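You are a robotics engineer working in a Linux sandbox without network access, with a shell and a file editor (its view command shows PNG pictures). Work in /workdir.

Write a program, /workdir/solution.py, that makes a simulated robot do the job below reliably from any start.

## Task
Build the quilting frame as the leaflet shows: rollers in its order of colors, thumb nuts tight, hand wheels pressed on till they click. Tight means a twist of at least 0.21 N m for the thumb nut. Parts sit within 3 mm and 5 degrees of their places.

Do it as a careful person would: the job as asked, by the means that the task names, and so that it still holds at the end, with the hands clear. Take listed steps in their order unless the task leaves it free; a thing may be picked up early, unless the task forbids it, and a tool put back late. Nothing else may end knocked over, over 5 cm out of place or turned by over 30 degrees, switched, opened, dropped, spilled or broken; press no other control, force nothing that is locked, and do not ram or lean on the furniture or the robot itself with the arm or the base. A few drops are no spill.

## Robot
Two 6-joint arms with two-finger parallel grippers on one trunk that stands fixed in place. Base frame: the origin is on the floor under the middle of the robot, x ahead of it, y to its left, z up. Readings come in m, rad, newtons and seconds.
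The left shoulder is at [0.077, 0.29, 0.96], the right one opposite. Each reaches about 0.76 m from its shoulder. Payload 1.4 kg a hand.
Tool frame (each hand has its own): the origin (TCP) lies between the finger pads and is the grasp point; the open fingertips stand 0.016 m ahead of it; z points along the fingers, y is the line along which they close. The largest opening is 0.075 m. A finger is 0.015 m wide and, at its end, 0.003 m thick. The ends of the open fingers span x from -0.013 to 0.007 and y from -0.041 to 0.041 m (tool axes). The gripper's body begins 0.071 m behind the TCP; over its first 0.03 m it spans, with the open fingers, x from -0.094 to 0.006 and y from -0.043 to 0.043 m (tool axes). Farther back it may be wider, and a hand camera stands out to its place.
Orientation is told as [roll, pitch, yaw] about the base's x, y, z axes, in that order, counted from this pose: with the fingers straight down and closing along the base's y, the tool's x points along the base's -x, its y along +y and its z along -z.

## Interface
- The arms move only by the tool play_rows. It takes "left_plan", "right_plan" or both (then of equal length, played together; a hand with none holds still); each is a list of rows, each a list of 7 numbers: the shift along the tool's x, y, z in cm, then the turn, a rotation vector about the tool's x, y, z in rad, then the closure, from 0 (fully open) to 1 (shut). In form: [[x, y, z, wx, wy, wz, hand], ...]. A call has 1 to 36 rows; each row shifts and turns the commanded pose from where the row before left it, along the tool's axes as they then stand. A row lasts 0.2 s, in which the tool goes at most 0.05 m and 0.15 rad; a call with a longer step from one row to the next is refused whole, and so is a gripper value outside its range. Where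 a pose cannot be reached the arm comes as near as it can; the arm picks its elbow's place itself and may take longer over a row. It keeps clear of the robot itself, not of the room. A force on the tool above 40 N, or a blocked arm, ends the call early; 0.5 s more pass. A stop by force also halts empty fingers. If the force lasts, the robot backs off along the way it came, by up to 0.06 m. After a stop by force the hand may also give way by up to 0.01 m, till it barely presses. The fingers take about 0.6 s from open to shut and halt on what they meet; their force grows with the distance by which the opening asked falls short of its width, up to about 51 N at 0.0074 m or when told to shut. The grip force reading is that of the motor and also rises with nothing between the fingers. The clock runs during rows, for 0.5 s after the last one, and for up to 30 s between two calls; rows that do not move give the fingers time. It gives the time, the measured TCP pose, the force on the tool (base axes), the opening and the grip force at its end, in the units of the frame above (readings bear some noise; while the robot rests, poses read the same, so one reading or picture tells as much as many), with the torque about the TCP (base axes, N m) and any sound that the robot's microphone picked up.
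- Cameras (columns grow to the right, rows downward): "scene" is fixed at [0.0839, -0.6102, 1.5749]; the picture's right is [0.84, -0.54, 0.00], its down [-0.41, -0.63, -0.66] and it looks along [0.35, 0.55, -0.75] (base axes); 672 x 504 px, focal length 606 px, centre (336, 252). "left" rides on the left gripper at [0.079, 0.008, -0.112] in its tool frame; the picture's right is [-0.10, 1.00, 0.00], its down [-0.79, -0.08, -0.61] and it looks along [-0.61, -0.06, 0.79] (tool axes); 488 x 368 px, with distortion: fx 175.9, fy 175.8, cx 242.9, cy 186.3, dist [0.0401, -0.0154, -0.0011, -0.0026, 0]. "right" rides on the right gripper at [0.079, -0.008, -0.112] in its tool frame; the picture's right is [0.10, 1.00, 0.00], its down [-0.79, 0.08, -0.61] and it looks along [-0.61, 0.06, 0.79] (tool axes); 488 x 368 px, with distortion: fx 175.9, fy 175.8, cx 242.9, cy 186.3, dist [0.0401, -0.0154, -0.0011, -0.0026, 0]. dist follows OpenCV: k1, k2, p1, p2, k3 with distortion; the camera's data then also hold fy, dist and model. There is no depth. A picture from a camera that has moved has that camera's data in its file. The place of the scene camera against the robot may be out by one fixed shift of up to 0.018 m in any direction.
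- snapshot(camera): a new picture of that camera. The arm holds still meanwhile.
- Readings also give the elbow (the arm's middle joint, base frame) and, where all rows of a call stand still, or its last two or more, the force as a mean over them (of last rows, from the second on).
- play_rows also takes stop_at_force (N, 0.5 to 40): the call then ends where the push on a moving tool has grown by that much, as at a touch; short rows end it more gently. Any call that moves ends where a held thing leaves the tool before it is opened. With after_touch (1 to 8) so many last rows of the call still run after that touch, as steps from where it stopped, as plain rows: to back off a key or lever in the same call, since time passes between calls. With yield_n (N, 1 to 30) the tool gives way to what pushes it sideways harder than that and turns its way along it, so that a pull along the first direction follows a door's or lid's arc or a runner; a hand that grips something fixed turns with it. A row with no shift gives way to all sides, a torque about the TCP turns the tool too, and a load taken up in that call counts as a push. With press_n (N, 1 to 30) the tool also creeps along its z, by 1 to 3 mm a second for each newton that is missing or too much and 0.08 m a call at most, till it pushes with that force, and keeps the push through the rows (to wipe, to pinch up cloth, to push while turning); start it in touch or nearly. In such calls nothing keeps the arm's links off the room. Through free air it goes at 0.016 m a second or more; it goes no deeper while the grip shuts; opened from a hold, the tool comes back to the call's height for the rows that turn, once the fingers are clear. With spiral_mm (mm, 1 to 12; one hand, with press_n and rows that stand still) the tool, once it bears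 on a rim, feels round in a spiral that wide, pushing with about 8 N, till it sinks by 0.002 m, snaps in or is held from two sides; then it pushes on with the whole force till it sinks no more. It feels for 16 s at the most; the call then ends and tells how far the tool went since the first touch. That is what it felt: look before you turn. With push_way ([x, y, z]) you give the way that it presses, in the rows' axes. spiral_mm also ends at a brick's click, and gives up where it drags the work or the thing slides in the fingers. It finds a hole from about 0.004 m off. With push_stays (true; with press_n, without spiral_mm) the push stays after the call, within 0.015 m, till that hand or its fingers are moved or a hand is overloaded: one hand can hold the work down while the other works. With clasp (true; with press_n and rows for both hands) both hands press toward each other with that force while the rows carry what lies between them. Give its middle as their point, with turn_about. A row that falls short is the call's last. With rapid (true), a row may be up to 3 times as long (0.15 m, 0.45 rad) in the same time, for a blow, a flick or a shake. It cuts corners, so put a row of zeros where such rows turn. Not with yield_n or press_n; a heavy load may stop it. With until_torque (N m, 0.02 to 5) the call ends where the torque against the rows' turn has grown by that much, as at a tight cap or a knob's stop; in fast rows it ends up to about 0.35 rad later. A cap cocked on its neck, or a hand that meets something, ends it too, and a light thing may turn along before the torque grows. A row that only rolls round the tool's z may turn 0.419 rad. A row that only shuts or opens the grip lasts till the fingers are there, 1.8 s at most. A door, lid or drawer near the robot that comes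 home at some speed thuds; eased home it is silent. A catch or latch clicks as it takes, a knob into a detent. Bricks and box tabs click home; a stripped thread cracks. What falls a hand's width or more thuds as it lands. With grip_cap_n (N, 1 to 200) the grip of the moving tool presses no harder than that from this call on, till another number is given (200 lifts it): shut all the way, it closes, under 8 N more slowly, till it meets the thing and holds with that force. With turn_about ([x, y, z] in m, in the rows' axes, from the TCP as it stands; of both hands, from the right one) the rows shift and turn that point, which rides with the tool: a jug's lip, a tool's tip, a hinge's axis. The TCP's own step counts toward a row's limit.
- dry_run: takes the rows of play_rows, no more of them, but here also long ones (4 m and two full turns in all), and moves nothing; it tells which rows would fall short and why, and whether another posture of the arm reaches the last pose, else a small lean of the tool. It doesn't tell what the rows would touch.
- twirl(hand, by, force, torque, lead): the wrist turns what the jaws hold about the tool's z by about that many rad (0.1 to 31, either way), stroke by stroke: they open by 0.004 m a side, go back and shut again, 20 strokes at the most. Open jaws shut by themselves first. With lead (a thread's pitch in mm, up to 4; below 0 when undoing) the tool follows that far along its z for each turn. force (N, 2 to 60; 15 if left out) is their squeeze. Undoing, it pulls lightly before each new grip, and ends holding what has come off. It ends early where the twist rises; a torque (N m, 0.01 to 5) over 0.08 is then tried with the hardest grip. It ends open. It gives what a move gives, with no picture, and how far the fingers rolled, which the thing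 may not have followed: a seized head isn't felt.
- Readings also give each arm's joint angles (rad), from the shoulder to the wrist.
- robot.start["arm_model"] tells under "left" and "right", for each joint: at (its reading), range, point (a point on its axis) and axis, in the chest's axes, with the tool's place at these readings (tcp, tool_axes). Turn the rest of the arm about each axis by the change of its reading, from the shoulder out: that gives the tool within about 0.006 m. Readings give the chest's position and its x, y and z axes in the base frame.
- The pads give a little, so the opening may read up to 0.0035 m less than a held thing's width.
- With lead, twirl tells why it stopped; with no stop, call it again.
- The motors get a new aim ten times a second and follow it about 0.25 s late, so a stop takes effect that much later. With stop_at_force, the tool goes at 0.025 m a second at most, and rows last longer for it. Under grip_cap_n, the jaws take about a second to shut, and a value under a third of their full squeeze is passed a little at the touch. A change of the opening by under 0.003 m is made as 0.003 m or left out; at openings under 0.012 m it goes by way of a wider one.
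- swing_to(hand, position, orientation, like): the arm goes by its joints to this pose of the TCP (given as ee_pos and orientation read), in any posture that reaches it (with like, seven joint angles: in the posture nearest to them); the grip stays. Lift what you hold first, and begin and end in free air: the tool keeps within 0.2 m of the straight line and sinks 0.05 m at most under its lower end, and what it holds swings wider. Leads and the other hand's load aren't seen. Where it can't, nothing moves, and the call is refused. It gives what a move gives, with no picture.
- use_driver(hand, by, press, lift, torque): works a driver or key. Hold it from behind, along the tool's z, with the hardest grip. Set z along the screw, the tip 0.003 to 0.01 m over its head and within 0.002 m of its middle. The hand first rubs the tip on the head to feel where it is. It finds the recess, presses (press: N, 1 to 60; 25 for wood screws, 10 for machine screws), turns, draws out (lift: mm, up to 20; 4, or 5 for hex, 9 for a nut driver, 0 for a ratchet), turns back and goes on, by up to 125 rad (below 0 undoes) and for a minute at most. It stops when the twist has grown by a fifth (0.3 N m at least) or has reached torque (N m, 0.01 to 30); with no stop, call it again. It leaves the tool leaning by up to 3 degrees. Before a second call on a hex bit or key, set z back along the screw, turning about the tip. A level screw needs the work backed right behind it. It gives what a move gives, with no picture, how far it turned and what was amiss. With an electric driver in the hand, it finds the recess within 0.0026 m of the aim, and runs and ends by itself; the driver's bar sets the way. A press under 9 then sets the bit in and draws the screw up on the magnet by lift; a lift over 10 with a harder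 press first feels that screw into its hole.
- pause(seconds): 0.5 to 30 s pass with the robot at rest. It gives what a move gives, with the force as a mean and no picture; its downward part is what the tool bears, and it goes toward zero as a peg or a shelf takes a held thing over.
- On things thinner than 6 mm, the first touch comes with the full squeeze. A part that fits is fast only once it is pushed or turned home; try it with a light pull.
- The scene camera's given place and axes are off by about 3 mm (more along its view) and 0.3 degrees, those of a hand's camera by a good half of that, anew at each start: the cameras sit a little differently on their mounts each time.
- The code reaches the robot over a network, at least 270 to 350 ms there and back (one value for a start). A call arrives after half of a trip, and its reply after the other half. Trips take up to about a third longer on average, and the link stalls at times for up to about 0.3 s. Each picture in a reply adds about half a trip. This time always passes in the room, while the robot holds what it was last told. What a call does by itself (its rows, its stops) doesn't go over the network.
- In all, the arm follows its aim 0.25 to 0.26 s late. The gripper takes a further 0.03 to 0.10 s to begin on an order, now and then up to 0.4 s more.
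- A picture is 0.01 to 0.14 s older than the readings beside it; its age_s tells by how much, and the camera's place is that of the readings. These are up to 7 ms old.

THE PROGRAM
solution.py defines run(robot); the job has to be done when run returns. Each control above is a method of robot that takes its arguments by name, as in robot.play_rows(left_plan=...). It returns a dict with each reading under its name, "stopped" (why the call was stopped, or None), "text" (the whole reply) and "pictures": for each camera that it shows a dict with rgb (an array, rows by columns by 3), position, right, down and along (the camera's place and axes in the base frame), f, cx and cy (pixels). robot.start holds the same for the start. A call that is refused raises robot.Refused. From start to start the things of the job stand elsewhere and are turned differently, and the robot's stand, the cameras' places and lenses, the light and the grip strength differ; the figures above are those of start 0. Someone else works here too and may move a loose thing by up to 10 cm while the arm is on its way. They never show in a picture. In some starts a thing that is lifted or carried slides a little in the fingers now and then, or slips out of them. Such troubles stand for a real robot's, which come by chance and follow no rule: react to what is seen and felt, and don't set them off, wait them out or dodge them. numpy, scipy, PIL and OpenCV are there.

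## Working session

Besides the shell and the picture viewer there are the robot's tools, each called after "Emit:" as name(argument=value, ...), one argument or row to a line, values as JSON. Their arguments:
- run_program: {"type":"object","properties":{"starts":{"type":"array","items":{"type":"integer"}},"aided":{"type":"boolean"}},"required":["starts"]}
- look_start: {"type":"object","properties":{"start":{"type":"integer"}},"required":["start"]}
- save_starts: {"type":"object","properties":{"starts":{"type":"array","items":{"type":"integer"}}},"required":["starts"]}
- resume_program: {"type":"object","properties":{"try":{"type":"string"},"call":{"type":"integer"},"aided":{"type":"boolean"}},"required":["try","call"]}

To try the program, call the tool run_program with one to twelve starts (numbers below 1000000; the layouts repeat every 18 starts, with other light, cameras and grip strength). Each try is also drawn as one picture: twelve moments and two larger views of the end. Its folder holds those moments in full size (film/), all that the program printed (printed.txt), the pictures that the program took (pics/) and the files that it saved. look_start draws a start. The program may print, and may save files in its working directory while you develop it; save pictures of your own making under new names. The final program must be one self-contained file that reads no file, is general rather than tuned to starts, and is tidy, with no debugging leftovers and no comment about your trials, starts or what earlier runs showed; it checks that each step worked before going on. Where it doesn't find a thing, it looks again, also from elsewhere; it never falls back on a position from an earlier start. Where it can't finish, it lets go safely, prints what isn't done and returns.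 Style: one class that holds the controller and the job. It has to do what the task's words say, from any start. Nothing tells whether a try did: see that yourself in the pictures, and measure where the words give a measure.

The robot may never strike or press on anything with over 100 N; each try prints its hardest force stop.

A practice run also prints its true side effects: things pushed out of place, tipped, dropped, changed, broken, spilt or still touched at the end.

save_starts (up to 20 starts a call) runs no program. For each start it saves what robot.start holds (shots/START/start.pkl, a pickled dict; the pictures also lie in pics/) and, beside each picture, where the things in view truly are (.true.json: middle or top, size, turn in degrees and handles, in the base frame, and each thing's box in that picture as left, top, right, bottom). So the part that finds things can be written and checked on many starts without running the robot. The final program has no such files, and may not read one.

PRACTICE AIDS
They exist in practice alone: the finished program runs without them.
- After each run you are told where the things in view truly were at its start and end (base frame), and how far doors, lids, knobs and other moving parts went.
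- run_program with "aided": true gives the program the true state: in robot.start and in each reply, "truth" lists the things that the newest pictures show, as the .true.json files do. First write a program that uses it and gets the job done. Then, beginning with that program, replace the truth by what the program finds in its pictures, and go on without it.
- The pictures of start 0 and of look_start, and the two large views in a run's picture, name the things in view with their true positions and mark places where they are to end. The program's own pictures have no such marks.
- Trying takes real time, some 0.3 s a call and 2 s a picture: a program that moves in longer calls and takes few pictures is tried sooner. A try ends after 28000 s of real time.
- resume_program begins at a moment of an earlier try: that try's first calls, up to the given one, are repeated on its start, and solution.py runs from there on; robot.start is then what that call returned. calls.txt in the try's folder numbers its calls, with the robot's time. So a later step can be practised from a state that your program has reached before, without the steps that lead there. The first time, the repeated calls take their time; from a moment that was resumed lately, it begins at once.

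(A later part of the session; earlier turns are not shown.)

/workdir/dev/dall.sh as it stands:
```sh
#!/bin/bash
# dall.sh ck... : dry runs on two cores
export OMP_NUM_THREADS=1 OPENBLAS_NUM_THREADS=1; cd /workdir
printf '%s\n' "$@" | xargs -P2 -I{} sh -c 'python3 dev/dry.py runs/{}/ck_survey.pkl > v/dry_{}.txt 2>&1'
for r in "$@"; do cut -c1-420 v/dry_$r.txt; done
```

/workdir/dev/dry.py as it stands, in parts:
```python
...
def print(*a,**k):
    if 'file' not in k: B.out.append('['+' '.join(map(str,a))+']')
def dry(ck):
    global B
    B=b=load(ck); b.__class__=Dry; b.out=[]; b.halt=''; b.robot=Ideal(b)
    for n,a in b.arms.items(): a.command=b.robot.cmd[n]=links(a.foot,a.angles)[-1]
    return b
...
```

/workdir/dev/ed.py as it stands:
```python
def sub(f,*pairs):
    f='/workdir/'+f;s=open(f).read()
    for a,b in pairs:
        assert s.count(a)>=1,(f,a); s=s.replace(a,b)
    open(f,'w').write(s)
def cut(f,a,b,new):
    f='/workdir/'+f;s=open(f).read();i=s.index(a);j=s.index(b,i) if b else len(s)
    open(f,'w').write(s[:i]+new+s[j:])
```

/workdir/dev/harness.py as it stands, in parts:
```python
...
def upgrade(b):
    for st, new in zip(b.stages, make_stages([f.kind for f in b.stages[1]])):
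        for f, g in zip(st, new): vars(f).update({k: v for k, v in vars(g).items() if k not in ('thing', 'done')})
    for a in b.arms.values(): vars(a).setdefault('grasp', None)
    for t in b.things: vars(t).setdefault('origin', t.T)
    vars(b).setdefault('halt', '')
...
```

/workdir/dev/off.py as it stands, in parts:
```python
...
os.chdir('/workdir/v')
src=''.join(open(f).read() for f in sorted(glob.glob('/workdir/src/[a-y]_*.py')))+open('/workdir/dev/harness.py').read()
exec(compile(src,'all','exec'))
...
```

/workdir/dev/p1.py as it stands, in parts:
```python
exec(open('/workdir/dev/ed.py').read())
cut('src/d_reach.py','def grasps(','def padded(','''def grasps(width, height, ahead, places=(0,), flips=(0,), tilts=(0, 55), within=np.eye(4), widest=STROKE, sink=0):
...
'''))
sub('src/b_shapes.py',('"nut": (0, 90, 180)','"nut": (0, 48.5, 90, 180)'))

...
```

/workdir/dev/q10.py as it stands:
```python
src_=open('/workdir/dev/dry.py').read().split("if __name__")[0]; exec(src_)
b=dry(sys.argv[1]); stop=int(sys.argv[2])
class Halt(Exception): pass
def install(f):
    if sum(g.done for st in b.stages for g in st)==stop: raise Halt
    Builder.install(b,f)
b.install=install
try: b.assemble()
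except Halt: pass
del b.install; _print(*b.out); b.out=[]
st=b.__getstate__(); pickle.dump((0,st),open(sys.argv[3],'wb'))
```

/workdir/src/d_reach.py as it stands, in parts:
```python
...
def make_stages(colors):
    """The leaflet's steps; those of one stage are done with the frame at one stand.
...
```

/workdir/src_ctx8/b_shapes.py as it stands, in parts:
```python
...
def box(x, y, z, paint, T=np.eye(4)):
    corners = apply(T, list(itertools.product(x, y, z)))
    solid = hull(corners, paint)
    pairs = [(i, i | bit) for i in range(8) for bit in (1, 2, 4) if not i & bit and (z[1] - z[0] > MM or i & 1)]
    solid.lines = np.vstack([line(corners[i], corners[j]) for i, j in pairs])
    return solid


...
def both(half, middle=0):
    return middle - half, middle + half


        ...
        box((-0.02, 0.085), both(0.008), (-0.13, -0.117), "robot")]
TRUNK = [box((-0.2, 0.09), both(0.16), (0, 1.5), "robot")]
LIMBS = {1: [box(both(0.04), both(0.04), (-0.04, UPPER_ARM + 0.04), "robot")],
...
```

View /workdir/v/a.png

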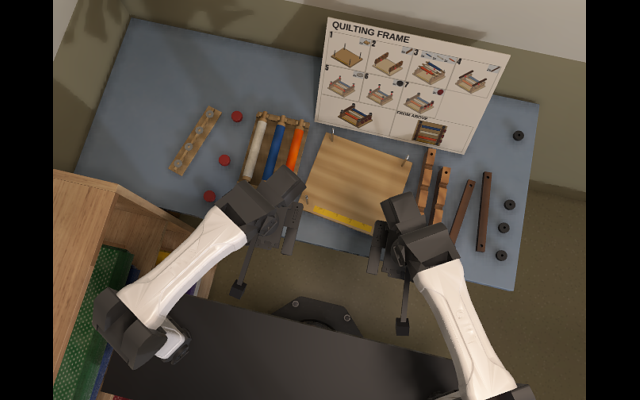

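```bash
cd /workdir && python3 - <<'E'
exec(open('dev/ed.py').read())
sub('src/b_shapes.py',('TRUNK = [box((-0.2, 0.09), both(0.16), (0, 1.5), "robot")]','TRUNK = [box((-0.2, 0.12), both(0.17), (0, 0.92), "robot")]'))
sub('dev/dry.py',("    if 'file' not in k: B.out.append('['+' '.join(map(str,a))+']')","""    if 'file' not in k: B.out.append('['+' '.join(map(str,a))+']')
    if sum('Mishap' in o for o in B.out)>2 and 'Mishap' in a[0]: raise RuntimeError('enough')"""))
E
timeout 570 dev/dall.sh 028_start54 028_start59 028_start60 028_start61 028_start62 028_start63 028_start64 028_start66 024_start13 024_start14
```

```text
runs/028_start54/ck_survey.pkl calls 544 t 1605 cpu 68
   ch:r0.78/50 ch:r0.79/25 
   SL(0.52,-0.04,-18 m0.35) or:l0.53/18 wh:l0.68/15 bl:l0.65/22 
   SL(0.48,-0.02,0 m0.58) ra:r0.86/35 ra:r0.86/5 wa:l0.90/30 wa:l1.00/50 wa:l1.00/15 wa:l0.77/35 
   SL(0.48,-0.02,0 m1.17) nu:r1.00/50 l110/40 nu:r1.00/40 l230/0 
   SL(0.52,-0.12,-24 m1.35) nu:r1.00/20 r140/25 nu:r1.00/0 r230/0 
   SL(0.55,-0.02,5 m0.38) wh:l0.85/30 S(0.41,-0.18) wh:r0.80/25 back+ wh:l0.86/30 S(0.41,-0.18) wh:r0.81/25 back+ wh:l0.86/45 S(0.41,-0.18) wh:r0.80/25 back+ [The quilting frame is built.]
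runs/028_start59/ck_survey.pkl calls 544 t 1610 cpu 76
   ch:r0.78/50 ch:r0.79/20 
   SL(0.53,-0.03,-18 m0.72) or:l0.92/10 wh:l0.91/5 bl:l0.88/11 
   SL(0.48,-0.01,0 m0.57) ra:r0.85/30 ra:r0.85/10 wa:l0.89/30 wa:l1.00/50 wa:l1.00/5 wa:l0.99/25 
   SL(0.48,-0.01,0 m1.17) nu:r1.00/45 l110/40 nu:r1.00/20 l220/0 
   SL(0.51,-0.11,-18 m1.50) nu:r1.00/15 r150/20 nu:r1.00/50 r230/0 
   SL(0.56,-0.00,1 m0.39) wh:l0.95/30 S(0.41,-0.00) wh:r0.86/20 back+ wh:l0.96/30 S(0.41,-0.00) wh:r0.86/20 back+ wh:l0.85/45 S(0.41,0.06) wh:r0.80/25 back+ [The quilting frame is built.]
runs/028_start60/ck_survey.pkl calls 357 t 1023 cpu 38
   ch:r0.78/55 ch:r0.79/25 
   SL(0.50,-0.03,-18 m0.46) or:l0.53/20 wh:l0.68/20 bl:l0.70/20 
   SL(0.47,-0.01,0 m0.58) ra:r0.85/40 ra:r0.85/15 wa:l0.91/25 wa:l0.69/50 wa:l1.00/0 wa:l0.90/25 
   SL(0.47,-0.01,0 m1.17) nu:r0.96/50 l110/40 nu:r1.00/20 l220/0 
   SL(0.47,-0.01,0 m0.15) nu:r1.00/30 r100/40 [Mishap: the nut lies where no hand can take it.] [Mishap: the nut lies where no hand can take it.] [Mishap: the nut lies where no hand can take it.] [Giving up: enough.] [Not done: nut, wheel, wheel, wheel.]
Traceback (most recent call last):
  File "/workdir/dev/dry.py", line 57, in <module>
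    t0=time.time(); b=dry(ck); b.build(); _print(ck,'calls',b.robot.n,'t %.0f cpu %.0f\n  '%(b.robot.t,time.time()-t0),*b.out,flush=True)
                               ~~~~~~~^^
  File "all", line 2046, in build
  File "all", line 2039, in assemble
  File "all", line 2008, in persist
  File "all", line 1999, in recover
  File "all", line 2090, in find_again
  File "all", line 1979, in find_again
  File "all", line 1964, in find_fallen
  File "all", line 1289, in find
  File "all", line 1167, in prepare
  File "all", line 1147, in as_in
AttributeError: 'types.SimpleNamespace' object has no attribute 'state'
runs/028_start62/ck_survey.pkl calls 562 t 1650 cpu 58
   ch:r0.78/55 ch:r0.79/20 
   SL(0.51,-0.00,-18 m0.72) or:l0.92/14 wh:l0.91/10 bl:l0.88/10 
   SL(0.50,-0.00,-9 m0.61) ra:r0.86/45 ra:r0.85/5 wa:l0.82/35 wa:l0.69/50 wa:l1.00/15 wa:l0.99/20 
   SL(0.50,-0.01,9 m1.08) nu:r1.00/50 l120/40 nu:r1.00/30 l230/0 
   SL(0.51,-0.10,-24 m1.60) nu:r1.00/50 r160/15 nu:r1.00/15 r230/0 
   SL(0.54,-0.00,-2 m0.39) wh:l0.86/30 S(0.40,-0.19) wh:r0.86/20 back+ wh:l0.85/30 S(0.40,-0.19) wh:r0.86/20 back+ wh:l0.85/45 S(0.45,-0.19) wh:r0.80/25 back+ [The quilting frame is built.]
Traceback (most recent call last):
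  File "/workdir/dev/dry.py", line 57, in <module>
    t0=time.time(); b=dry(ck); b.build(); _print(ck,'calls',b.robot.n,'t %.0f cpu %.0f\n  '%(b.robot.t,time.time()-t0),*b.out,flush=True)
                               ~~~~~~~^^
  File "all", line 2046, in build
  File "all", line 2039, in assemble
  File "all", line 2008, in persist
  File "all", line 1999, in recover
  File "all", line 2090, in find_again
  File "all", line 1979, in find_again
  File "all", line 1964, in find_fallen
  File "all", line 1289, in find
  File "all", line 1167, in prepare
  File "all", line 1147, in as_in
AttributeError: 'types.SimpleNamespace' object has no attribute 'state'
runs/028_start64/ck_survey.pkl calls 564 t 1658 cpu 58
   ch:r0.78/50 ch:r0.79/15 
   SL(0.53,-0.03,-18 m0.70) or:l0.89/14 wh:l0.91/5 bl:l0.88/11 
   SL(0.50,-0.01,-9 m0.61) ra:r0.86/40 ra:r0.86/5 wa:l0.90/30 wa:l0.69/50 wa:l1.00/5 wa:l0.99/15 
   SL(0.50,-0.01,9 m1.21) nu:r1.00/45 l120/30 nu:r1.00/50 l230/0 
   SL(0.51,-0.11,-18 m1.62) nu:r1.00/15 r160/15 nu:r1.00/0 r230/0 
   SL(0.54,-0.01,-2 m0.39) wh:l0.86/30 S(0.40,-0.19) wh:r0.86/20 back+ wh:l0.85/30 S(0.40,-0.19) wh:r0.86/20 back+ wh:l0.86/45 S(0.40,-0.19) wh:r0.80/25 back+ [The quilting frame is built.]
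runs/028_start66/ck_survey.pkl calls 560 t 1654 cpu 70
   ch:r0.78/55 ch:r0.79/25 
   SL(0.53,-0.02,-18 m0.71) or:l0.92/10 wh:l0.91/10 bl:l0.88/10 
   SL(0.50,-0.02,-9 m0.60) ra:r0.85/45 ra:r0.85/15 wa:l0.91/30 wa:l1.00/50 wa:l1.00/0 wa:l0.99/20 
   SL(0.51,-0.02,18 m1.19) nu:r1.00/50 l140/40 nu:r1.00/15 l230/0 
   SL(0.52,-0.10,-24 m1.46) nu:r1.00/15 r150/20 nu:r1.00/0 r220/0 
   SL(0.56,0.01,1 m0.39) wh:l0.96/30 S(0.41,0.05) wh:r0.83/20 back+ wh:l0.95/30 S(0.41,0.05) wh:r0.81/20 back+ wh:l0.86/30 S(0.41,0.05) wh:r0.80/25 back+ [The quilting frame is built.]
Traceback (most recent call last):
  File "/workdir/dev/dry.py", line 57, in <module>
    t0=time.time(); b=dry(ck); b.build(); _print(ck,'calls',b.robot.n,'t %.0f cpu %.0f\n  '%(b.robot.t,time.time()-t0),*b.out,flush=True)
                               ~~~~~~~^^
  File "all", line 2046, in build
  File "all", line 2039, in assemble
  File "all", line 2009, in persist
  File "all", line 2103, in install
  File "all", line 2021, in install
  File "all", line 2107, in put
  File "all", line 1790, in put
AttributeError: 'types.SimpleNamespace' object has no attribute 'rest'
Traceback (most recent call last):
  File "/workdir/dev/dry.py", line 57, in <module>
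    t0=time.time(); b=dry(ck); b.build(); _print(ck,'calls',b.robot.n,'t %.0f cpu %.0f\n  '%(b.robot.t,time.time()-t0),*b.out,flush=True)
                               ~~~~~~~^^
  File "all", line 2046, in build
  File "all", line 2039, in assemble
  File "all", line 2009, in persist
  File "all", line 2103, in install
  File "all", line 2021, in install
  File "all", line 2107, in put
  File "all", line 1790, in put
AttributeError: 'types.SimpleNamespace' object has no attribute 'rest'
```

```bash
cd /workdir && python3 - <<'E'
exec(open('dev/ed.py').read())
sub('dev/harness.py',("""    for st, new in zip(b.stages, make_stages([f.kind for f in b.stages[1]])):
        for f, g in zip(st, new):""","""    if len(b.stages) != 6: b.stages = make_stages([f.kind for f in b.stages[1]])
    for st, new in zip(b.stages, make_stages([f.kind for f in b.stages[1]])):
        for f, g in zip(st, new):"""))
E
echo "028_start54 028_start55 028_start56 028_start57 028_start58 028_start59 028_start60 027_start43 028_start62 027_start45 028_start64 028_start66 024_start13 024_start14 027_start51 027_start52 027_start53" > dev/layouts.txt
timeout 570 dev/dall.sh 027_start43 027_start45 024_start13 024_start14 027_start51 027_start52 027_start53 027_start37 027_start42 027_start39
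```

```text
runs/027_start43/ck_survey.pkl calls 545 t 1604 cpu 63
   ch:r0.78/50 ch:r0.79/20 
   SL(0.51,-0.04,-18 m0.50) or:l0.66/14 wh:l0.81/14 bl:l0.88/14 
   SL(0.51,-0.04,-18 m0.63) ra:r0.86/45 ra:r0.85/0 wa:l0.72/45 wa:l0.68/55 wa:l1.00/5 wa:l1.00/20 
   SL(0.51,-0.04,18 m1.02) nu:r0.99/40 l120/40 nu:r1.00/5 l220/0 
   SL(0.51,-0.12,-18 m1.48) nu:r1.00/25 r150/20 nu:r1.00/40 r230/0 
   SL(0.56,-0.02,2 m0.38) wh:r0.44/55 [Mishap: the right arm finds no free way.] S(0.40,0.18) wh:r0.76/30 back+ wh:l0.94/25 S(0.40,0.00) wh:r0.81/25 back+ wh:l0.93/30 S(0.40,0.00) wh:r0.81/25 back+ [The quilting frame is built.]
runs/027_start45/ck_survey.pkl calls 564 t 1652 cpu 67
   ch:r0.78/50 ch:r0.79/20 
   SL(0.51,-0.01,-24 m0.69) or:l0.92/25 wh:l0.91/20 bl:l0.88/20 
   SL(0.50,-0.01,-9 m0.57) ra:r0.85/45 ra:r0.85/30 wa:l1.00/40 wa:l0.69/50 wa:l1.00/5 wa:l0.99/20 
   SL(0.48,0.01,0 m1.10) nu:r1.00/50 l120/40 nu:r1.00/20 l220/0 
   SL(0.51,-0.11,-24 m1.63) nu:r1.00/15 r160/15 nu:r1.00/0 r230/0 
   SL(0.54,-0.01,-1 m0.39) wh:l0.86/30 S(0.40,-0.18) wh:r0.86/20 back+ wh:l0.86/30 S(0.40,-0.18) wh:r0.86/20 back+ wh:l0.86/30 S(0.40,-0.18) wh:r0.80/25 back+ [The quilting frame is built.]
runs/024_start13/ck_survey.pkl calls 564 t 1652 cpu 65
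   ch:r0.78/55 ch:r0.79/15 
   SL(0.52,-0.00,-18 m0.73) or:l0.90/14 wh:l0.90/10 bl:l0.88/14 
   SL(0.51,-0.01,-9 m0.59) ra:r0.85/45 ra:r0.85/10 wa:l1.00/50 wa:l1.00/50 wa:l1.00/25 wa:l0.93/30 
   SL(0.52,-0.03,26 m1.16) nu:r1.00/45 l130/35 nu:r1.00/10 l220/0 
   SL(0.52,-0.08,-24 m1.39) nu:r1.00/35 r150/25 nu:r1.00/45 r220/0 
   SL(0.54,-0.00,-4 m0.39) wh:l0.86/30 S(0.41,-0.19) wh:r0.86/15 back+ wh:l0.86/30 S(0.41,-0.19) wh:r0.86/15 back+ wh:l0.86/35 S(0.41,-0.19) wh:r0.80/25 back+ [The quilting frame is built.]
runs/024_start14/ck_survey.pkl calls 576 t 1705 cpu 70
   ch:r0.77/15 S(0.41,-0.07) ch:l0.79/25 ch:r0.79/30 
   SL(0.53,-0.03,-24 m0.69) or:l0.93/14 wh:l0.91/10 bl:l0.89/10 
   SL(0.50,-0.03,-9 m0.59) ra:r0.86/45 ra:r0.86/5 wa:l0.95/50 wa:l1.00/50 wa:l1.00/20 wa:l0.91/30 
   SL(0.50,-0.01,9 m1.22) nu:r1.00/50 l140/40 nu:r1.00/20 l230/0 
   SL(0.51,-0.11,-18 m1.21) nu:r1.00/30 r130/30 nu:r1.00/15 r220/0 
   SL(0.57,-0.01,1 m0.39) wh:l0.93/30 S(0.41,0.05) wh:r0.86/20 back+ wh:l0.97/30 S(0.41,0.05) wh:r0.86/20 back+ wh:l0.96/25 S(0.41,0.05) wh:r0.86/20 back+ [The quilting frame is built.]
runs/027_start51/ck_survey.pkl calls 560 t 1657 cpu 64
   ch:r0.78/50 ch:r0.79/25 
   SL(0.51,-0.01,-18 m0.24) or:l0.50/22 wh:l0.70/18 bl:l0.39/18 
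   SL(0.50,-0.01,-9 m0.49) ra:r0.86/40 ra:r0.85/5 wa:l0.76/40 wa:l0.68/55 wa:l0.89/30 wa:l0.70/45 
   SL(0.48,0.01,0 m0.96) nu:r1.00/45 l100/40 nu:r1.00/20 l220/0 
   SL(0.52,-0.09,-18 m1.59) nu:r1.00/30 r160/25 nu:r1.00/40 r230/0 
   SL(0.56,0.01,4 m0.39) wh:l0.95/30 S(0.41,-0.01) wh:r0.86/20 back+ wh:l0.94/25 S(0.41,-0.01) wh:r0.84/20 back+ wh:l0.86/35 S(0.41,-0.01) wh:r0.81/25 back+ [The quilting frame is built.]
runs/027_start52/ck_survey.pkl calls 562 t 1656 cpu 61
   ch:r0.78/50 ch:r0.79/20 
   SL(0.52,-0.01,-18 m0.58) or:l0.78/22 wh:l0.90/20 bl:l0.85/18 
   SL(0.49,0.01,-9 m0.58) ra:r0.86/45 ra:r0.85/0 wa:l1.00/40 wa:l0.85/50 wa:l1.00/25 wa:l0.99/15 
   SL(0.48,0.01,0 m1.11) nu:r1.00/50 l120/40 nu:r1.00/20 l220/0 
   SL(0.51,-0.11,-18 m1.49) nu:r1.00/15 r150/20 nu:r1.00/50 r230/0 
   SL(0.55,-0.01,-1 m0.39) wh:l0.86/35 S(0.41,-0.18) wh:r0.86/20 back+ wh:l0.86/35 S(0.41,-0.18) wh:r0.82/20 back+ wh:l0.86/35 S(0.41,-0.18) wh:r0.81/25 back+ [The quilting frame is built.]
runs/027_start53/ck_survey.pkl calls 560 t 1642 cpu 68
   ch:r0.78/55 ch:r0.79/20 
   SL(0.51,-0.01,-18 m0.59) or:l0.79/22 wh:l0.91/15 bl:l0.88/18 
   SL(0.49,-0.01,-9 m0.32) ra:r0.85/40 ra:r0.85/0 wa:l1.00/40 wa:l0.69/50 wa:l0.99/5 wa:l0.55/30 
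   SL(0.48,0.01,0 m1.10) nu:r1.00/45 l120/40 nu:r1.00/20 l220/0 
   SL(0.51,-0.08,-18 m1.56) nu:r1.00/15 r160/20 nu:r0.69/50 r230/0 
   SL(0.55,-0.00,-4 m0.39) wh:r0.44/55 [Mishap: the right arm finds no free way.] S(0.40,0.18) wh:r0.82/25 back+ wh:l0.94/25 S(0.40,-0.00) wh:r0.86/15 back+ wh:l0.86/30 S(0.40,0.12) wh:r0.81/25 back+ [The quilting frame is built.]
runs/027_start37/ck_survey.pkl calls 562 t 1649 cpu 68
   ch:r0.78/55 ch:r0.79/20 
   SL(0.53,-0.03,-18 m0.54) or:l0.69/14 wh:l0.80/10 bl:l0.88/14 
   SL(0.50,-0.01,-9 m0.54) ra:r0.85/45 ra:r0.85/15 wa:l0.96/40 wa:l0.69/50 wa:l1.00/15 wa:l0.87/30 
   SL(0.50,-0.02,9 m1.15) nu:r1.00/50 l120/35 nu:r1.00/15 l230/0 
   SL(0.48,-0.06,-0 m1.03) nu:r1.00/25 r130/40 nu:r0.52/55 r230/0 
   SL(0.54,-0.01,-3 m0.39) wh:l0.86/30 S(0.41,-0.18) wh:r0.86/20 back+ wh:l0.85/30 S(0.41,-0.18) wh:r0.86/20 back+ wh:l0.86/40 S(0.41,-0.18) wh:r0.80/25 back+ [The quilting frame is built.]
runs/027_start42/ck_survey.pkl calls 358 t 1023 cpu 46
   ch:r0.78/55 ch:r0.79/25 
   SL(0.51,-0.03,-18 m0.43) or:l0.60/22 wh:l0.76/20 bl:l0.81/22 
   SL(0.48,-0.01,0 m0.58) ra:r0.86/40 ra:r0.86/15 wa:l0.99/25 wa:l0.69/50 wa:l1.00/25 wa:l0.99/25 
   SL(0.48,-0.01,0 m1.17) nu:r1.00/50 l110/40 nu:r1.00/20 l220/0 
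   SL(0.48,-0.01,0 m0.15) nu:r1.00/30 r100/40 [Mishap: the nut lies where no hand can take it.] [Mishap: the nut lies where no hand can take it.] [Mishap: the nut lies where no hand can take it.] [Giving up: enough.] [Not done: nut, wheel, wheel, wheel.]
runs/027_start39/ck_survey.pkl calls 547 t 1618 cpu 54
   ch:l0.79/55 ch:r0.79/20 
   SL(0.52,-0.02,-24 m0.68) or:l0.92/20 wh:l0.90/20 bl:l0.88/20 
   SL(0.51,-0.02,-9 m0.60) ra:r0.86/40 ra:r0.86/5 wa:l0.82/35 wa:l0.69/50 wa:l1.00/0 wa:l1.00/25 
   SL(0.52,-0.02,26 m1.23) nu:r1.00/45 l130/30 nu:r1.00/5 l230/0 
   SL(0.52,-0.10,-24 m1.68) nu:r1.00/45 r170/10 nu:r1.00/50 r220/0 
   SL(0.55,-0.00,-0 m0.41) wh:r0.60/45 back+ wh:l0.85/30 S(0.41,-0.18) wh:r0.86/20 back+ wh:l0.85/35 S(0.45,-0.18) wh:r0.81/25 back+ [The quilting frame is built.]
```

```bash
cd /workdir && wc -l src/*.py && ls dev | head -100
```

```text
   144 src/a_geo.py
   173 src/b_shapes.py
   233 src/c_vision.py
   190 src/d_reach.py
   214 src/e_belief.py
   207 src/f_motion.py
   168 src/g_finding.py
   206 src/h_handling.py
   151 src/i_job.py
   367 src/j_fit.py
  2053 total
ba.py
ba0.pkl
ba16.pkl
ba4.pkl
ba9.pkl
c1.py
c2.py
c3.py
ctl0.py
dall.sh
dry.py
e1.py
e2.py
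e3.py
e4.py
e5.py
e6.py
e7.py
ed.py
f.sh
f1.py
f2.py
f3.py
f4.py
harness.py
kin.py
kin0.py
kin_.py
layouts.txt
lg.sh
lib.py
load.py
m1.py
m2.py
mk.sh
models.py
mont.py
mount.pkl
mv.py
off.py
ov.py
p1.py
plot.py
q1.py
q10.py
q11.py
q12.py
q2.py
q3.py
q4.py
q5.py
q6.py
q7.py
q8.py
q9.py
r1.py
rp.py
s1.py
stiff.py
sum.py
t1.py
t10.py
t2.py
t3.py
t4.py
t5.py
t6.py
t7.py
t8.py
t9.py
tr.py
tri.py
vis.py
w1.py
w2.py
x0.py
x1.py
x10.py
x11.py
x2.py
x3.py
x4.py
x5.py
x6.py
x7.py
x8.py
x9.py
```

```bash
cd /workdir && cat src/a_geo.py src/b_shapes.py
```

```text
"""Builds the quilting frame: cheeks, rollers, cap rails, washers, thumb nuts and hand wheels.

Every thing is a few convex solids. Their outlines are matched to the edges in each picture, and one
Kalman filter holds the places of all things together with the errors of the arms and cameras.
Grasps and paths are chosen by inverse kinematics against a height map of what stands on the table.
"""
import itertools
from contextlib import contextmanager, suppress
from types import SimpleNamespace as Bag

import cv2
import numpy as np
from scipy.spatial import ConvexHull
from scipy.spatial.transform import Rotation

MM = 1e-3
DEG = np.pi / 180
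TABLE = 0.74
ARMS = ("left", "right")
X, Y, Z = range(3)


# ---------------------------------------------------------------- poses

def frame(R=np.eye(3), p=(0, 0, 0)):
    T = np.eye(4)
    T[:3, :3], T[:3, 3] = R, p
    return T


def shift(x, y, z):
    return frame(p=(x, y, z))


def turn(axis, angle):
    """The rotation about a coordinate axis, for one angle or an array of them."""
    T = np.tile(np.eye(4), np.shape(angle) + (1, 1))
    i, j = (axis + 1) % 3, (axis + 2) % 3
    T[..., i, i] = T[..., j, j] = np.cos(angle)
    T[..., j, i] = np.sin(angle)
    T[..., i, j] = -T[..., j, i]
    return T


def inv(T):
    return np.linalg.inv(T)


def apply(T, P):
    """Points carried by one pose, or by each of many."""
    moved = np.asarray(P) @ np.swapaxes(T[..., :3, :3], -1, -2)
    return moved + (T[:3, 3] if T.ndim == 2 else T[..., None, :3, 3])


def norm(v):
    return np.linalg.norm(v, axis=-1)


def unit(v):
    return v / np.maximum(norm(v), 1e-12)[..., None]


def nudge(T, d):
    """The pose shifted by d[:3] and turned about its own origin by the rotation vector d[3:]."""
    return frame(Rotation.from_rotvec(d[3:]).as_matrix() @ T[:3, :3], T[:3, 3] + d[:3])


def gap(A, B):
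    """The nudge that takes B to A."""
    return np.r_[A[:3, 3] - B[:3, 3], Rotation.from_matrix(A[:3, :3] @ B[:3, :3].T).as_rotvec()]


def between(A, B, count):
    """Evenly spaced poses after A, the last of them B."""
    d = gap(B, A)
    return np.array([nudge(A, d * (i + 1) / count) for i in range(count)])


def heading(T):
    return np.arctan2(T[1, 0], T[0, 0])


def spread(mm, degrees):
    """Standard deviations of a pose; each argument is one number or three."""
    return np.r_[np.ones(3) * mm * MM, np.ones(3) * degrees * DEG]


# ---------------------------------------------------------------- arms

DOWN = turn(Y, np.pi)
SHOULDER = {"left": shift(0.06, 0.3, 0), "right": shift(0.06, -0.3, 0)}
UPPER_ARM, FOREARM, WRIST, HAND = 0.264, (0.245, 0, 0.06), 0.074, (-0.044, 0, -0.1663)
JOINT_AXES = (Z, Y, Y, Y, X, Z)
JOINT_LOW = np.array([-2.583, -1.535, -1.14, -3.106, -1.535, -2.059])
JOINT_HIGH = np.array([2.583, 2.059, 1.483, -0.05, 1.535, 2.059])
BACKLASH = np.array([0.1, 0, 0, 0.04, 0.09, 0.07]) * DEG
WRIST_SAG = np.array([0, 0, 0, 0.3, 0.8, 0]) * DEG
FRICTION = np.array([0.001, 0.005, 0.003, 0.01, 0.008, 0.01])
STIFFNESS = np.array([350, 350, 350, 40, 30, 10])
STROKE = 0.075


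def links(root, angles):
    """The frames of the six joints and of the tool, for one posture or many."""
    steps = ((0, 0, 0), (0.02, 0, 0), (0, 0, UPPER_ARM), FOREARM, (0, 0, -WRIST), (0, 0, 0))
    frames = [root]
    for i, (axis, step) in enumerate(zip(JOINT_AXES, steps)):
        frames.append(frames[-1] @ shift(*step) @ turn(axis, angles[..., i]))
    return frames[1:] + [frames[-1] @ shift(*HAND) @ DOWN]


def posture(root, T, straightest=-np.pi):
    """The joint angles for tool poses; a pose out of reach gives an elbow past its limit, or the straightest asked."""
    W = inv(root) @ T @ DOWN @ inv(shift(*HAND))
    swing = np.arctan2(W[..., 1, 3], W[..., 0, 3])
    M = turn(Z, -swing) @ W
    pitch = np.arctan2(M[..., 0, 2], M[..., 2, 2])
    out, up = M[..., 0, 3] + WRIST * np.sin(pitch) - 0.02, M[..., 2, 3] + WRIST * np.cos(pitch)
    d, a, b, crook = np.hypot(out, up), UPPER_ARM, norm(FOREARM), np.arctan2(FOREARM[0], FOREARM[2])
    elbow = np.maximum(np.arccos(np.clip((d * d - a * a - b * b) / (2 * a * b), -1, 1)) - crook, straightest)
    shoulder = np.arctan2(out, up) - np.arctan2(b * np.sin(elbow + crook), a + b * np.cos(elbow + crook))
    lean, roll = np.arcsin(np.clip(-M[..., 1, 2], -1, 1)), np.arctan2(M[..., 1, 0], M[..., 1, 1])
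    return np.stack([swing, shoulder, elbow, pitch - shoulder - elbow, lean, roll], -1)


def droop(root, angles):
    """How far the hand's weight bends the wrist joints."""
    frames = links(root, angles)
    mass = (frames[-1] @ (-0.04, 0, -0.11, 1))[..., :3]
    torque = [np.sum(np.cross(mass - F[..., :3, 3], (0, 0, -8.8)) * F[..., :3, k], -1)
              for F, k in zip(frames, JOINT_AXES)]
    return WRIST_SAG * np.stack(torque, -1)


def along_pads(T, way):
    """The direction nearest to the way in which the open fingers of a tool pose slip on or off a thing."""
    return unit(way - T[:3, Y] * (T[:3, Y] @ way))


def pointing(position, yaw, tilt):
    """A tool pose with the fingers tipped forward from straight down."""
    return shift(*position) @ turn(Z, yaw) @ turn(Y, -tilt) @ DOWN


# ---------------------------------------------------------------- shapes

# The tone of each paint against the table's, and how widely it scatters.
PAINTS = {
    "table": ((0, 0, 0), (0.12, 0.03, 0.035)),
    "pine": ((0.01, 0.32, 0.58), (0.13, 0.04, 0.06)),
    "beech": ((-0.1, 0.475, 0.69), (0.17, 0.05, 0.09)),
    "walnut": ((-0.24, 0.44, 0.48), (0.11, 0.06, 0.09)),
    "tape": ((-0.04, 0.33, 1.5), (0.12, 0.06, 0.3)),
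    "zinc": ((-0.05, 0.15, 0.25), (0.08, 0.05, 0.07)),
    "black": ((-0.37, 0.11, 0.13), (0.1, 0.05, 0.07)),
    "red": ((-0.27, 1.2, 0.68), (0.12, 0.22, 0.15)),
    "orange": ((-0.28, 1.15, 2.0), (0.16, 0.22, 0.45)),
    "white": ((0.14, 0.15, 0.24), (0.09, 0.03, 0.045)),
    "blue": ((-0.26, -0.53, -0.6), (0.14, 0.14, 0.14)),
    "hole": ((-0.7, 0.55, 0.6), (0.15, 0.15, 0.25)),
    "steel": None, "unknown": None, "robot": None,
}
PAINT = {name: i for i, name in enumerate(PAINTS)}
INKS = {"orange": (-0.35, 0.77, 0.7), "white": (-0.09, 0.03, 0.09), "blue": (-0.42, -0.09, -0.27)}
COLORS = tuple(INKS)
ROUND = ("washer", "nut", "wheel")

BOARD_TOP, STUD_TOP = 0.018, 0.105
STUD_X, STUD_Y = 0.093, 0.1
CHEEK_HEIGHT, RAIL_HEIGHT, WASHER_HEIGHT, NUT_HEIGHT, WHEEL_HEIGHT = 0.055, 0.014, 0.002, 0.017, 0.018
NOTCHES, NOTCH_DEPTH = (-0.058, 0, 0.058), 0.0125
JOURNAL, LONG_END, SHORT_END = 0.006, -0.125, 0.1122
SLOTS, CRADLE_AXIS, RIB_TOP = (-0.052, 0, 0.052), 0.02, 0.015
LEAFLET_WIDTH, LEAFLET_LENGTH, LEAFLET_LEAN = 0.42, 0.304, 30 * DEG
STRIPES, STRIPE_MIDDLE = np.array([0.031, 0.0487, 0.0665]), -0.1


def hull(corners, paint):
    """A convex solid, without outline."""
    corners = np.array(corners, float)
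    shell = ConvexHull(corners)
    planes = shell.equations[np.unique(shell.equations.round(5), axis=0, return_index=True)[1]]
    centre = (corners.min(0) + corners.max(0)) / 2
    return Bag(corners=corners, faces=corners[shell.simplices], planes=planes, paint=PAINT[paint], centre=centre,
               radius=norm(corners - centre).max(), lines=np.zeros((0, 7)), lathe=None)


def line(a, b):
    """Samples of a straight edge: place, direction and length of each."""
    length = norm(b - a)
    count = int(np.ceil(length / 0.002))
    t = (np.arange(count)[:, None] + 0.5) / count
    return np.c_[a + t * (b - a), np.tile(np.r_[(b - a) / length, length / count], (count, 1))]


def box(x, y, z, paint, T=np.eye(4)):
    corners = apply(T, list(itertools.product(x, y, z)))
    solid = hull(corners, paint)
    pairs = [(i, i | bit) for i in range(8) for bit in (1, 2, 4) if not i & bit and (z[1] - z[0] > MM or i & 1)]
    solid.lines = np.vstack([line(corners[i], corners[j]) for i, j in pairs])
    return solid


def lathe(profile, paint, T=np.eye(4), rims=(0, -1)):
    """A round solid about the z axis of T, from its (height, radius) pairs."""
    def ring(z, r, count):
        a = np.arange(count) * 2 * np.pi / count
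        place, way = np.c_[r * np.cos(a), r * np.sin(a), z + 0 * a], np.c_[-np.sin(a), np.cos(a), 0 * a]
        return np.c_[apply(T, place), way @ T[:3, :3].T, np.full(count, 2 * np.pi * r / count)]

    solid = hull(np.vstack([ring(z, r * 1.004, 24)[:, :3] for z, r in profile]), paint)
    solid.lines = np.vstack([solid.lines] + [ring(*profile[i], 48) for i in rims])
    solid.lathe = T, np.vstack([line(np.r_[a, 0], np.r_[b, 0]) for a, b in zip(profile, profile[1:])])
    return solid


def rod(low, high, radius, paint, T=np.eye(4)):
    return lathe([(low, radius), (high, radius)], paint, T)


def spot(radius, x, z, paint="hole"):
    """The mouth of a bore, as a painted disc."""
    solid = lathe([(z - 0.1 * MM, radius), (z + 0.03 * MM, radius)], paint, shift(x, 0, 0), rims=(1,))
    solid.lathe = None
    return solid


def both(half, middle=0):
    return middle - half, middle + half


def skin(solids, step):
    """Points all over the surface of the solids, about a step apart."""
    points = []
    for a, b, c in np.concatenate([solid.faces for solid in solids]):
        n = int(np.ceil(2 * norm(np.array([b - a, c - a, c - b])).max() / step))
        u, v = np.triu_indices(n + 1)
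        points.append(a + u[:, None] / n * (b - a) + (n - v[:, None]) / n * (c - a))
    points = np.vstack(points)
    corners = np.vstack([solid.corners for solid in solids if len(solid.corners) < 20] + [np.zeros((0, 3))])
    return np.vstack([corners, points[np.unique(np.rint(points / step), axis=0, return_index=True)[1]]])


def make_shapes():
    """The solids of each kind of thing. Long things lie along x; a roller's origin is on its axis."""
    stud = [(BOARD_TOP, 0.0029), (STUD_TOP - 0.0025, 0.0029), (STUD_TOP - 0.0006, 0.0022), (STUD_TOP + 0.0004, 0.0006)]
    teeth = np.r_[-0.108, np.ravel([both(0.0066, x) for x in NOTCHES]), 0.108].reshape(-1, 2)
    sill = CHEEK_HEIGHT - NOTCH_DEPTH
    axle = turn(Y, 90 * DEG)
    shapes = {
        "base": [box(both(0.1124), both(0.1248), (0.005, BOARD_TOP), "pine"),
                 box((-0.1067, -0.0907), both(0.08), (BOARD_TOP, BOARD_TOP + 0.2 * MM), "tape")]
        + [lathe(stud, "steel", shift(x, y, 0), rims=()) for x in both(STUD_X) for y in both(STUD_Y)],
        "cheek": [box(both(0.108), both(0.01), (0, sill), "beech")]
        + [box(x, both(0.01), (sill, CHEEK_HEIGHT), "beech") for x in teeth]
        + [spot(0.0038, x, CHEEK_HEIGHT) for x in both(STUD_X)],
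        "rail": [box(both(0.108), both(0.01), (0, RAIL_HEIGHT), "walnut")]
        + [spot(0.0038, x, RAIL_HEIGHT) for x in both(STUD_X)],
        "washer": [rod(0, WASHER_HEIGHT, 0.011, "zinc"), spot(0.0035, 0, WASHER_HEIGHT, "unknown")],
        "nut": [rod(0, 0.006, 0.008, "black"), rod(0.006, NUT_HEIGHT, 0.0133, "black"), spot(0.0031, 0, NUT_HEIGHT)],
        "wheel": [lathe([(0, 0.009), (0.0035, 0.0138), (0.007, 0.0155), (0.015, 0.0155), (0.0178, 0.0145)], "red",
                        rims=range(5))],
        "cradle": [box(both(0.115), both(0.075), (0, 0.005), "pine")]
        + [box(both(0.005, x), both(0.075), (0.005, 0.014), "pine") for x in both(0.1)]
        + [box(both(0.005, x), both(0.003, y), (0.014, 0.023), "pine")
           for x in both(0.1) for middle in SLOTS for y in both(0.01, middle)],
        "strip": [box(both(0.105), both(0.022), (0, 0.005), "pine"),
                  box(both(0.1), both(0.0025), (0.005, RIB_TOP), "pine")],
        "leaflet": [box((0, 0.001), both(LEAFLET_WIDTH / 2), (0.003, LEAFLET_LENGTH), "white", turn(Y, LEAFLET_LEAN))],
    }
    for color in COLORS:
        shapes[color] = [rod(LONG_END, SHORT_END, JOURNAL, "pine", axle), rod(-0.0888, 0.0888, 0.0115, "pine", axle),
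                         rod(-0.0797, 0.0797, 0.0125, color, axle)]
    return shapes


def make_finger(side):
    """One finger with its slide, its pad in the plane y = 0."""
    tip = [(x, y, 0.016) for x in (-0.006, 0.007) for y in (0, 0.003)]
    knuckle = [(-0.026, 0, -0.017), (-0.02, 0.004, -0.017), (0.007, 0, -0.017), (0.007, 0.007, -0.017)]
    root = [(-0.042, 0, -0.045), (-0.078, 0, -0.06), (0.008, 0, -0.06), (0.009, 0.026, -0.058), (-0.078, 0.024, -0.06)]
    slide = list(itertools.product((-0.08, 0.005), (-0.02, 0.024), (-0.075, -0.06)))
    return [hull(np.array(part) * (1, side, 1), "robot") for part in (tip + knuckle, knuckle + root, slide)]


def resting(solids, roll):
    """The pose of a thing that lies on the table, rolled by this many degrees."""
    T = turn(X, roll * DEG)
    return shift(0, 0, -min(apply(T, solid.corners)[:, 2].min() for solid in solids)) @ T


ROLLS = {"cheek": (0, 90), "rail": (0, 90), "nut": (0, 48.5, 90, 180), "wheel": (0, 90, 180)}
SHAPES = make_shapes()
SKINS = {kind: skin(solids, 0.006) for kind, solids in SHAPES.items() if kind != "leaflet"}
SIZES = {kind: max(norm(solid.corners[:, :2]).max() for solid in solids) for kind, solids in SHAPES.items()}
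MARKS = {kind: solids[:1] for kind, solids in SHAPES.items()}
MARKS.update({color: SHAPES[color][2:] for color in COLORS}, base=SHAPES["base"][:2], nut=SHAPES["nut"][1:2],
             leaflet=[box((0.004, 0.03), both(LEAFLET_WIDTH / 2), (0.006, 0.01), "white")])
ROUGH = {kind: spread((4, 4, 4), 2 if size > 0.05 else 10) for kind, size in SIZES.items()}
ROUGH["leaflet"] = spread(22, 1.5)
LIES = {kind: [resting(solids, roll) for roll in ROLLS.get(kind, (0,))] for kind, solids in SHAPES.items()}
LIES.update(base=[np.eye(4)], leaflet=[np.eye(4)])
RESTS = {kind: [shift(0, 0, CRADLE_AXIS)] * (kind in COLORS) + [shift(0, 0, RIB_TOP)] * (kind == "washer") + poses
         for kind, poses in LIES.items()}
FINGERS = {side: make_finger(side) for side in (-1, 1)}
PALM = [box((-0.094, 0.006), both(0.043), (-0.088, -0.071), "robot"),
        rod(-0.2, -0.088, 0.03, "robot", shift(-0.044, 0, 0))]
LENS = [box(both(0.013), both(0.013, 0), (-0.026, 0), "robot", shift(0.079, 0, -0.112) @ turn(Y, -38 * DEG)),
        box((-0.02, 0.085), both(0.008), (-0.13, -0.117), "robot")]
TRUNK = [box((-0.2, 0.12), both(0.17), (0, 0.92), "robot")]
LIMBS = {1: [box(both(0.04), both(0.04), (-0.04, UPPER_ARM + 0.04), "robot")],
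         2: [box((-0.04, 0.06), both(0.045), (-0.04, 0.09), "robot"),
             box((0.03, 0.28), both(0.035), (0.025, 0.095), "robot")],
         3: [box((-0.033, 0.09), both(0.032), (-0.106, -0.04), "robot"),
             box(both(0.033), both(0.035), (-0.04, 0.033), "robot")]}
```

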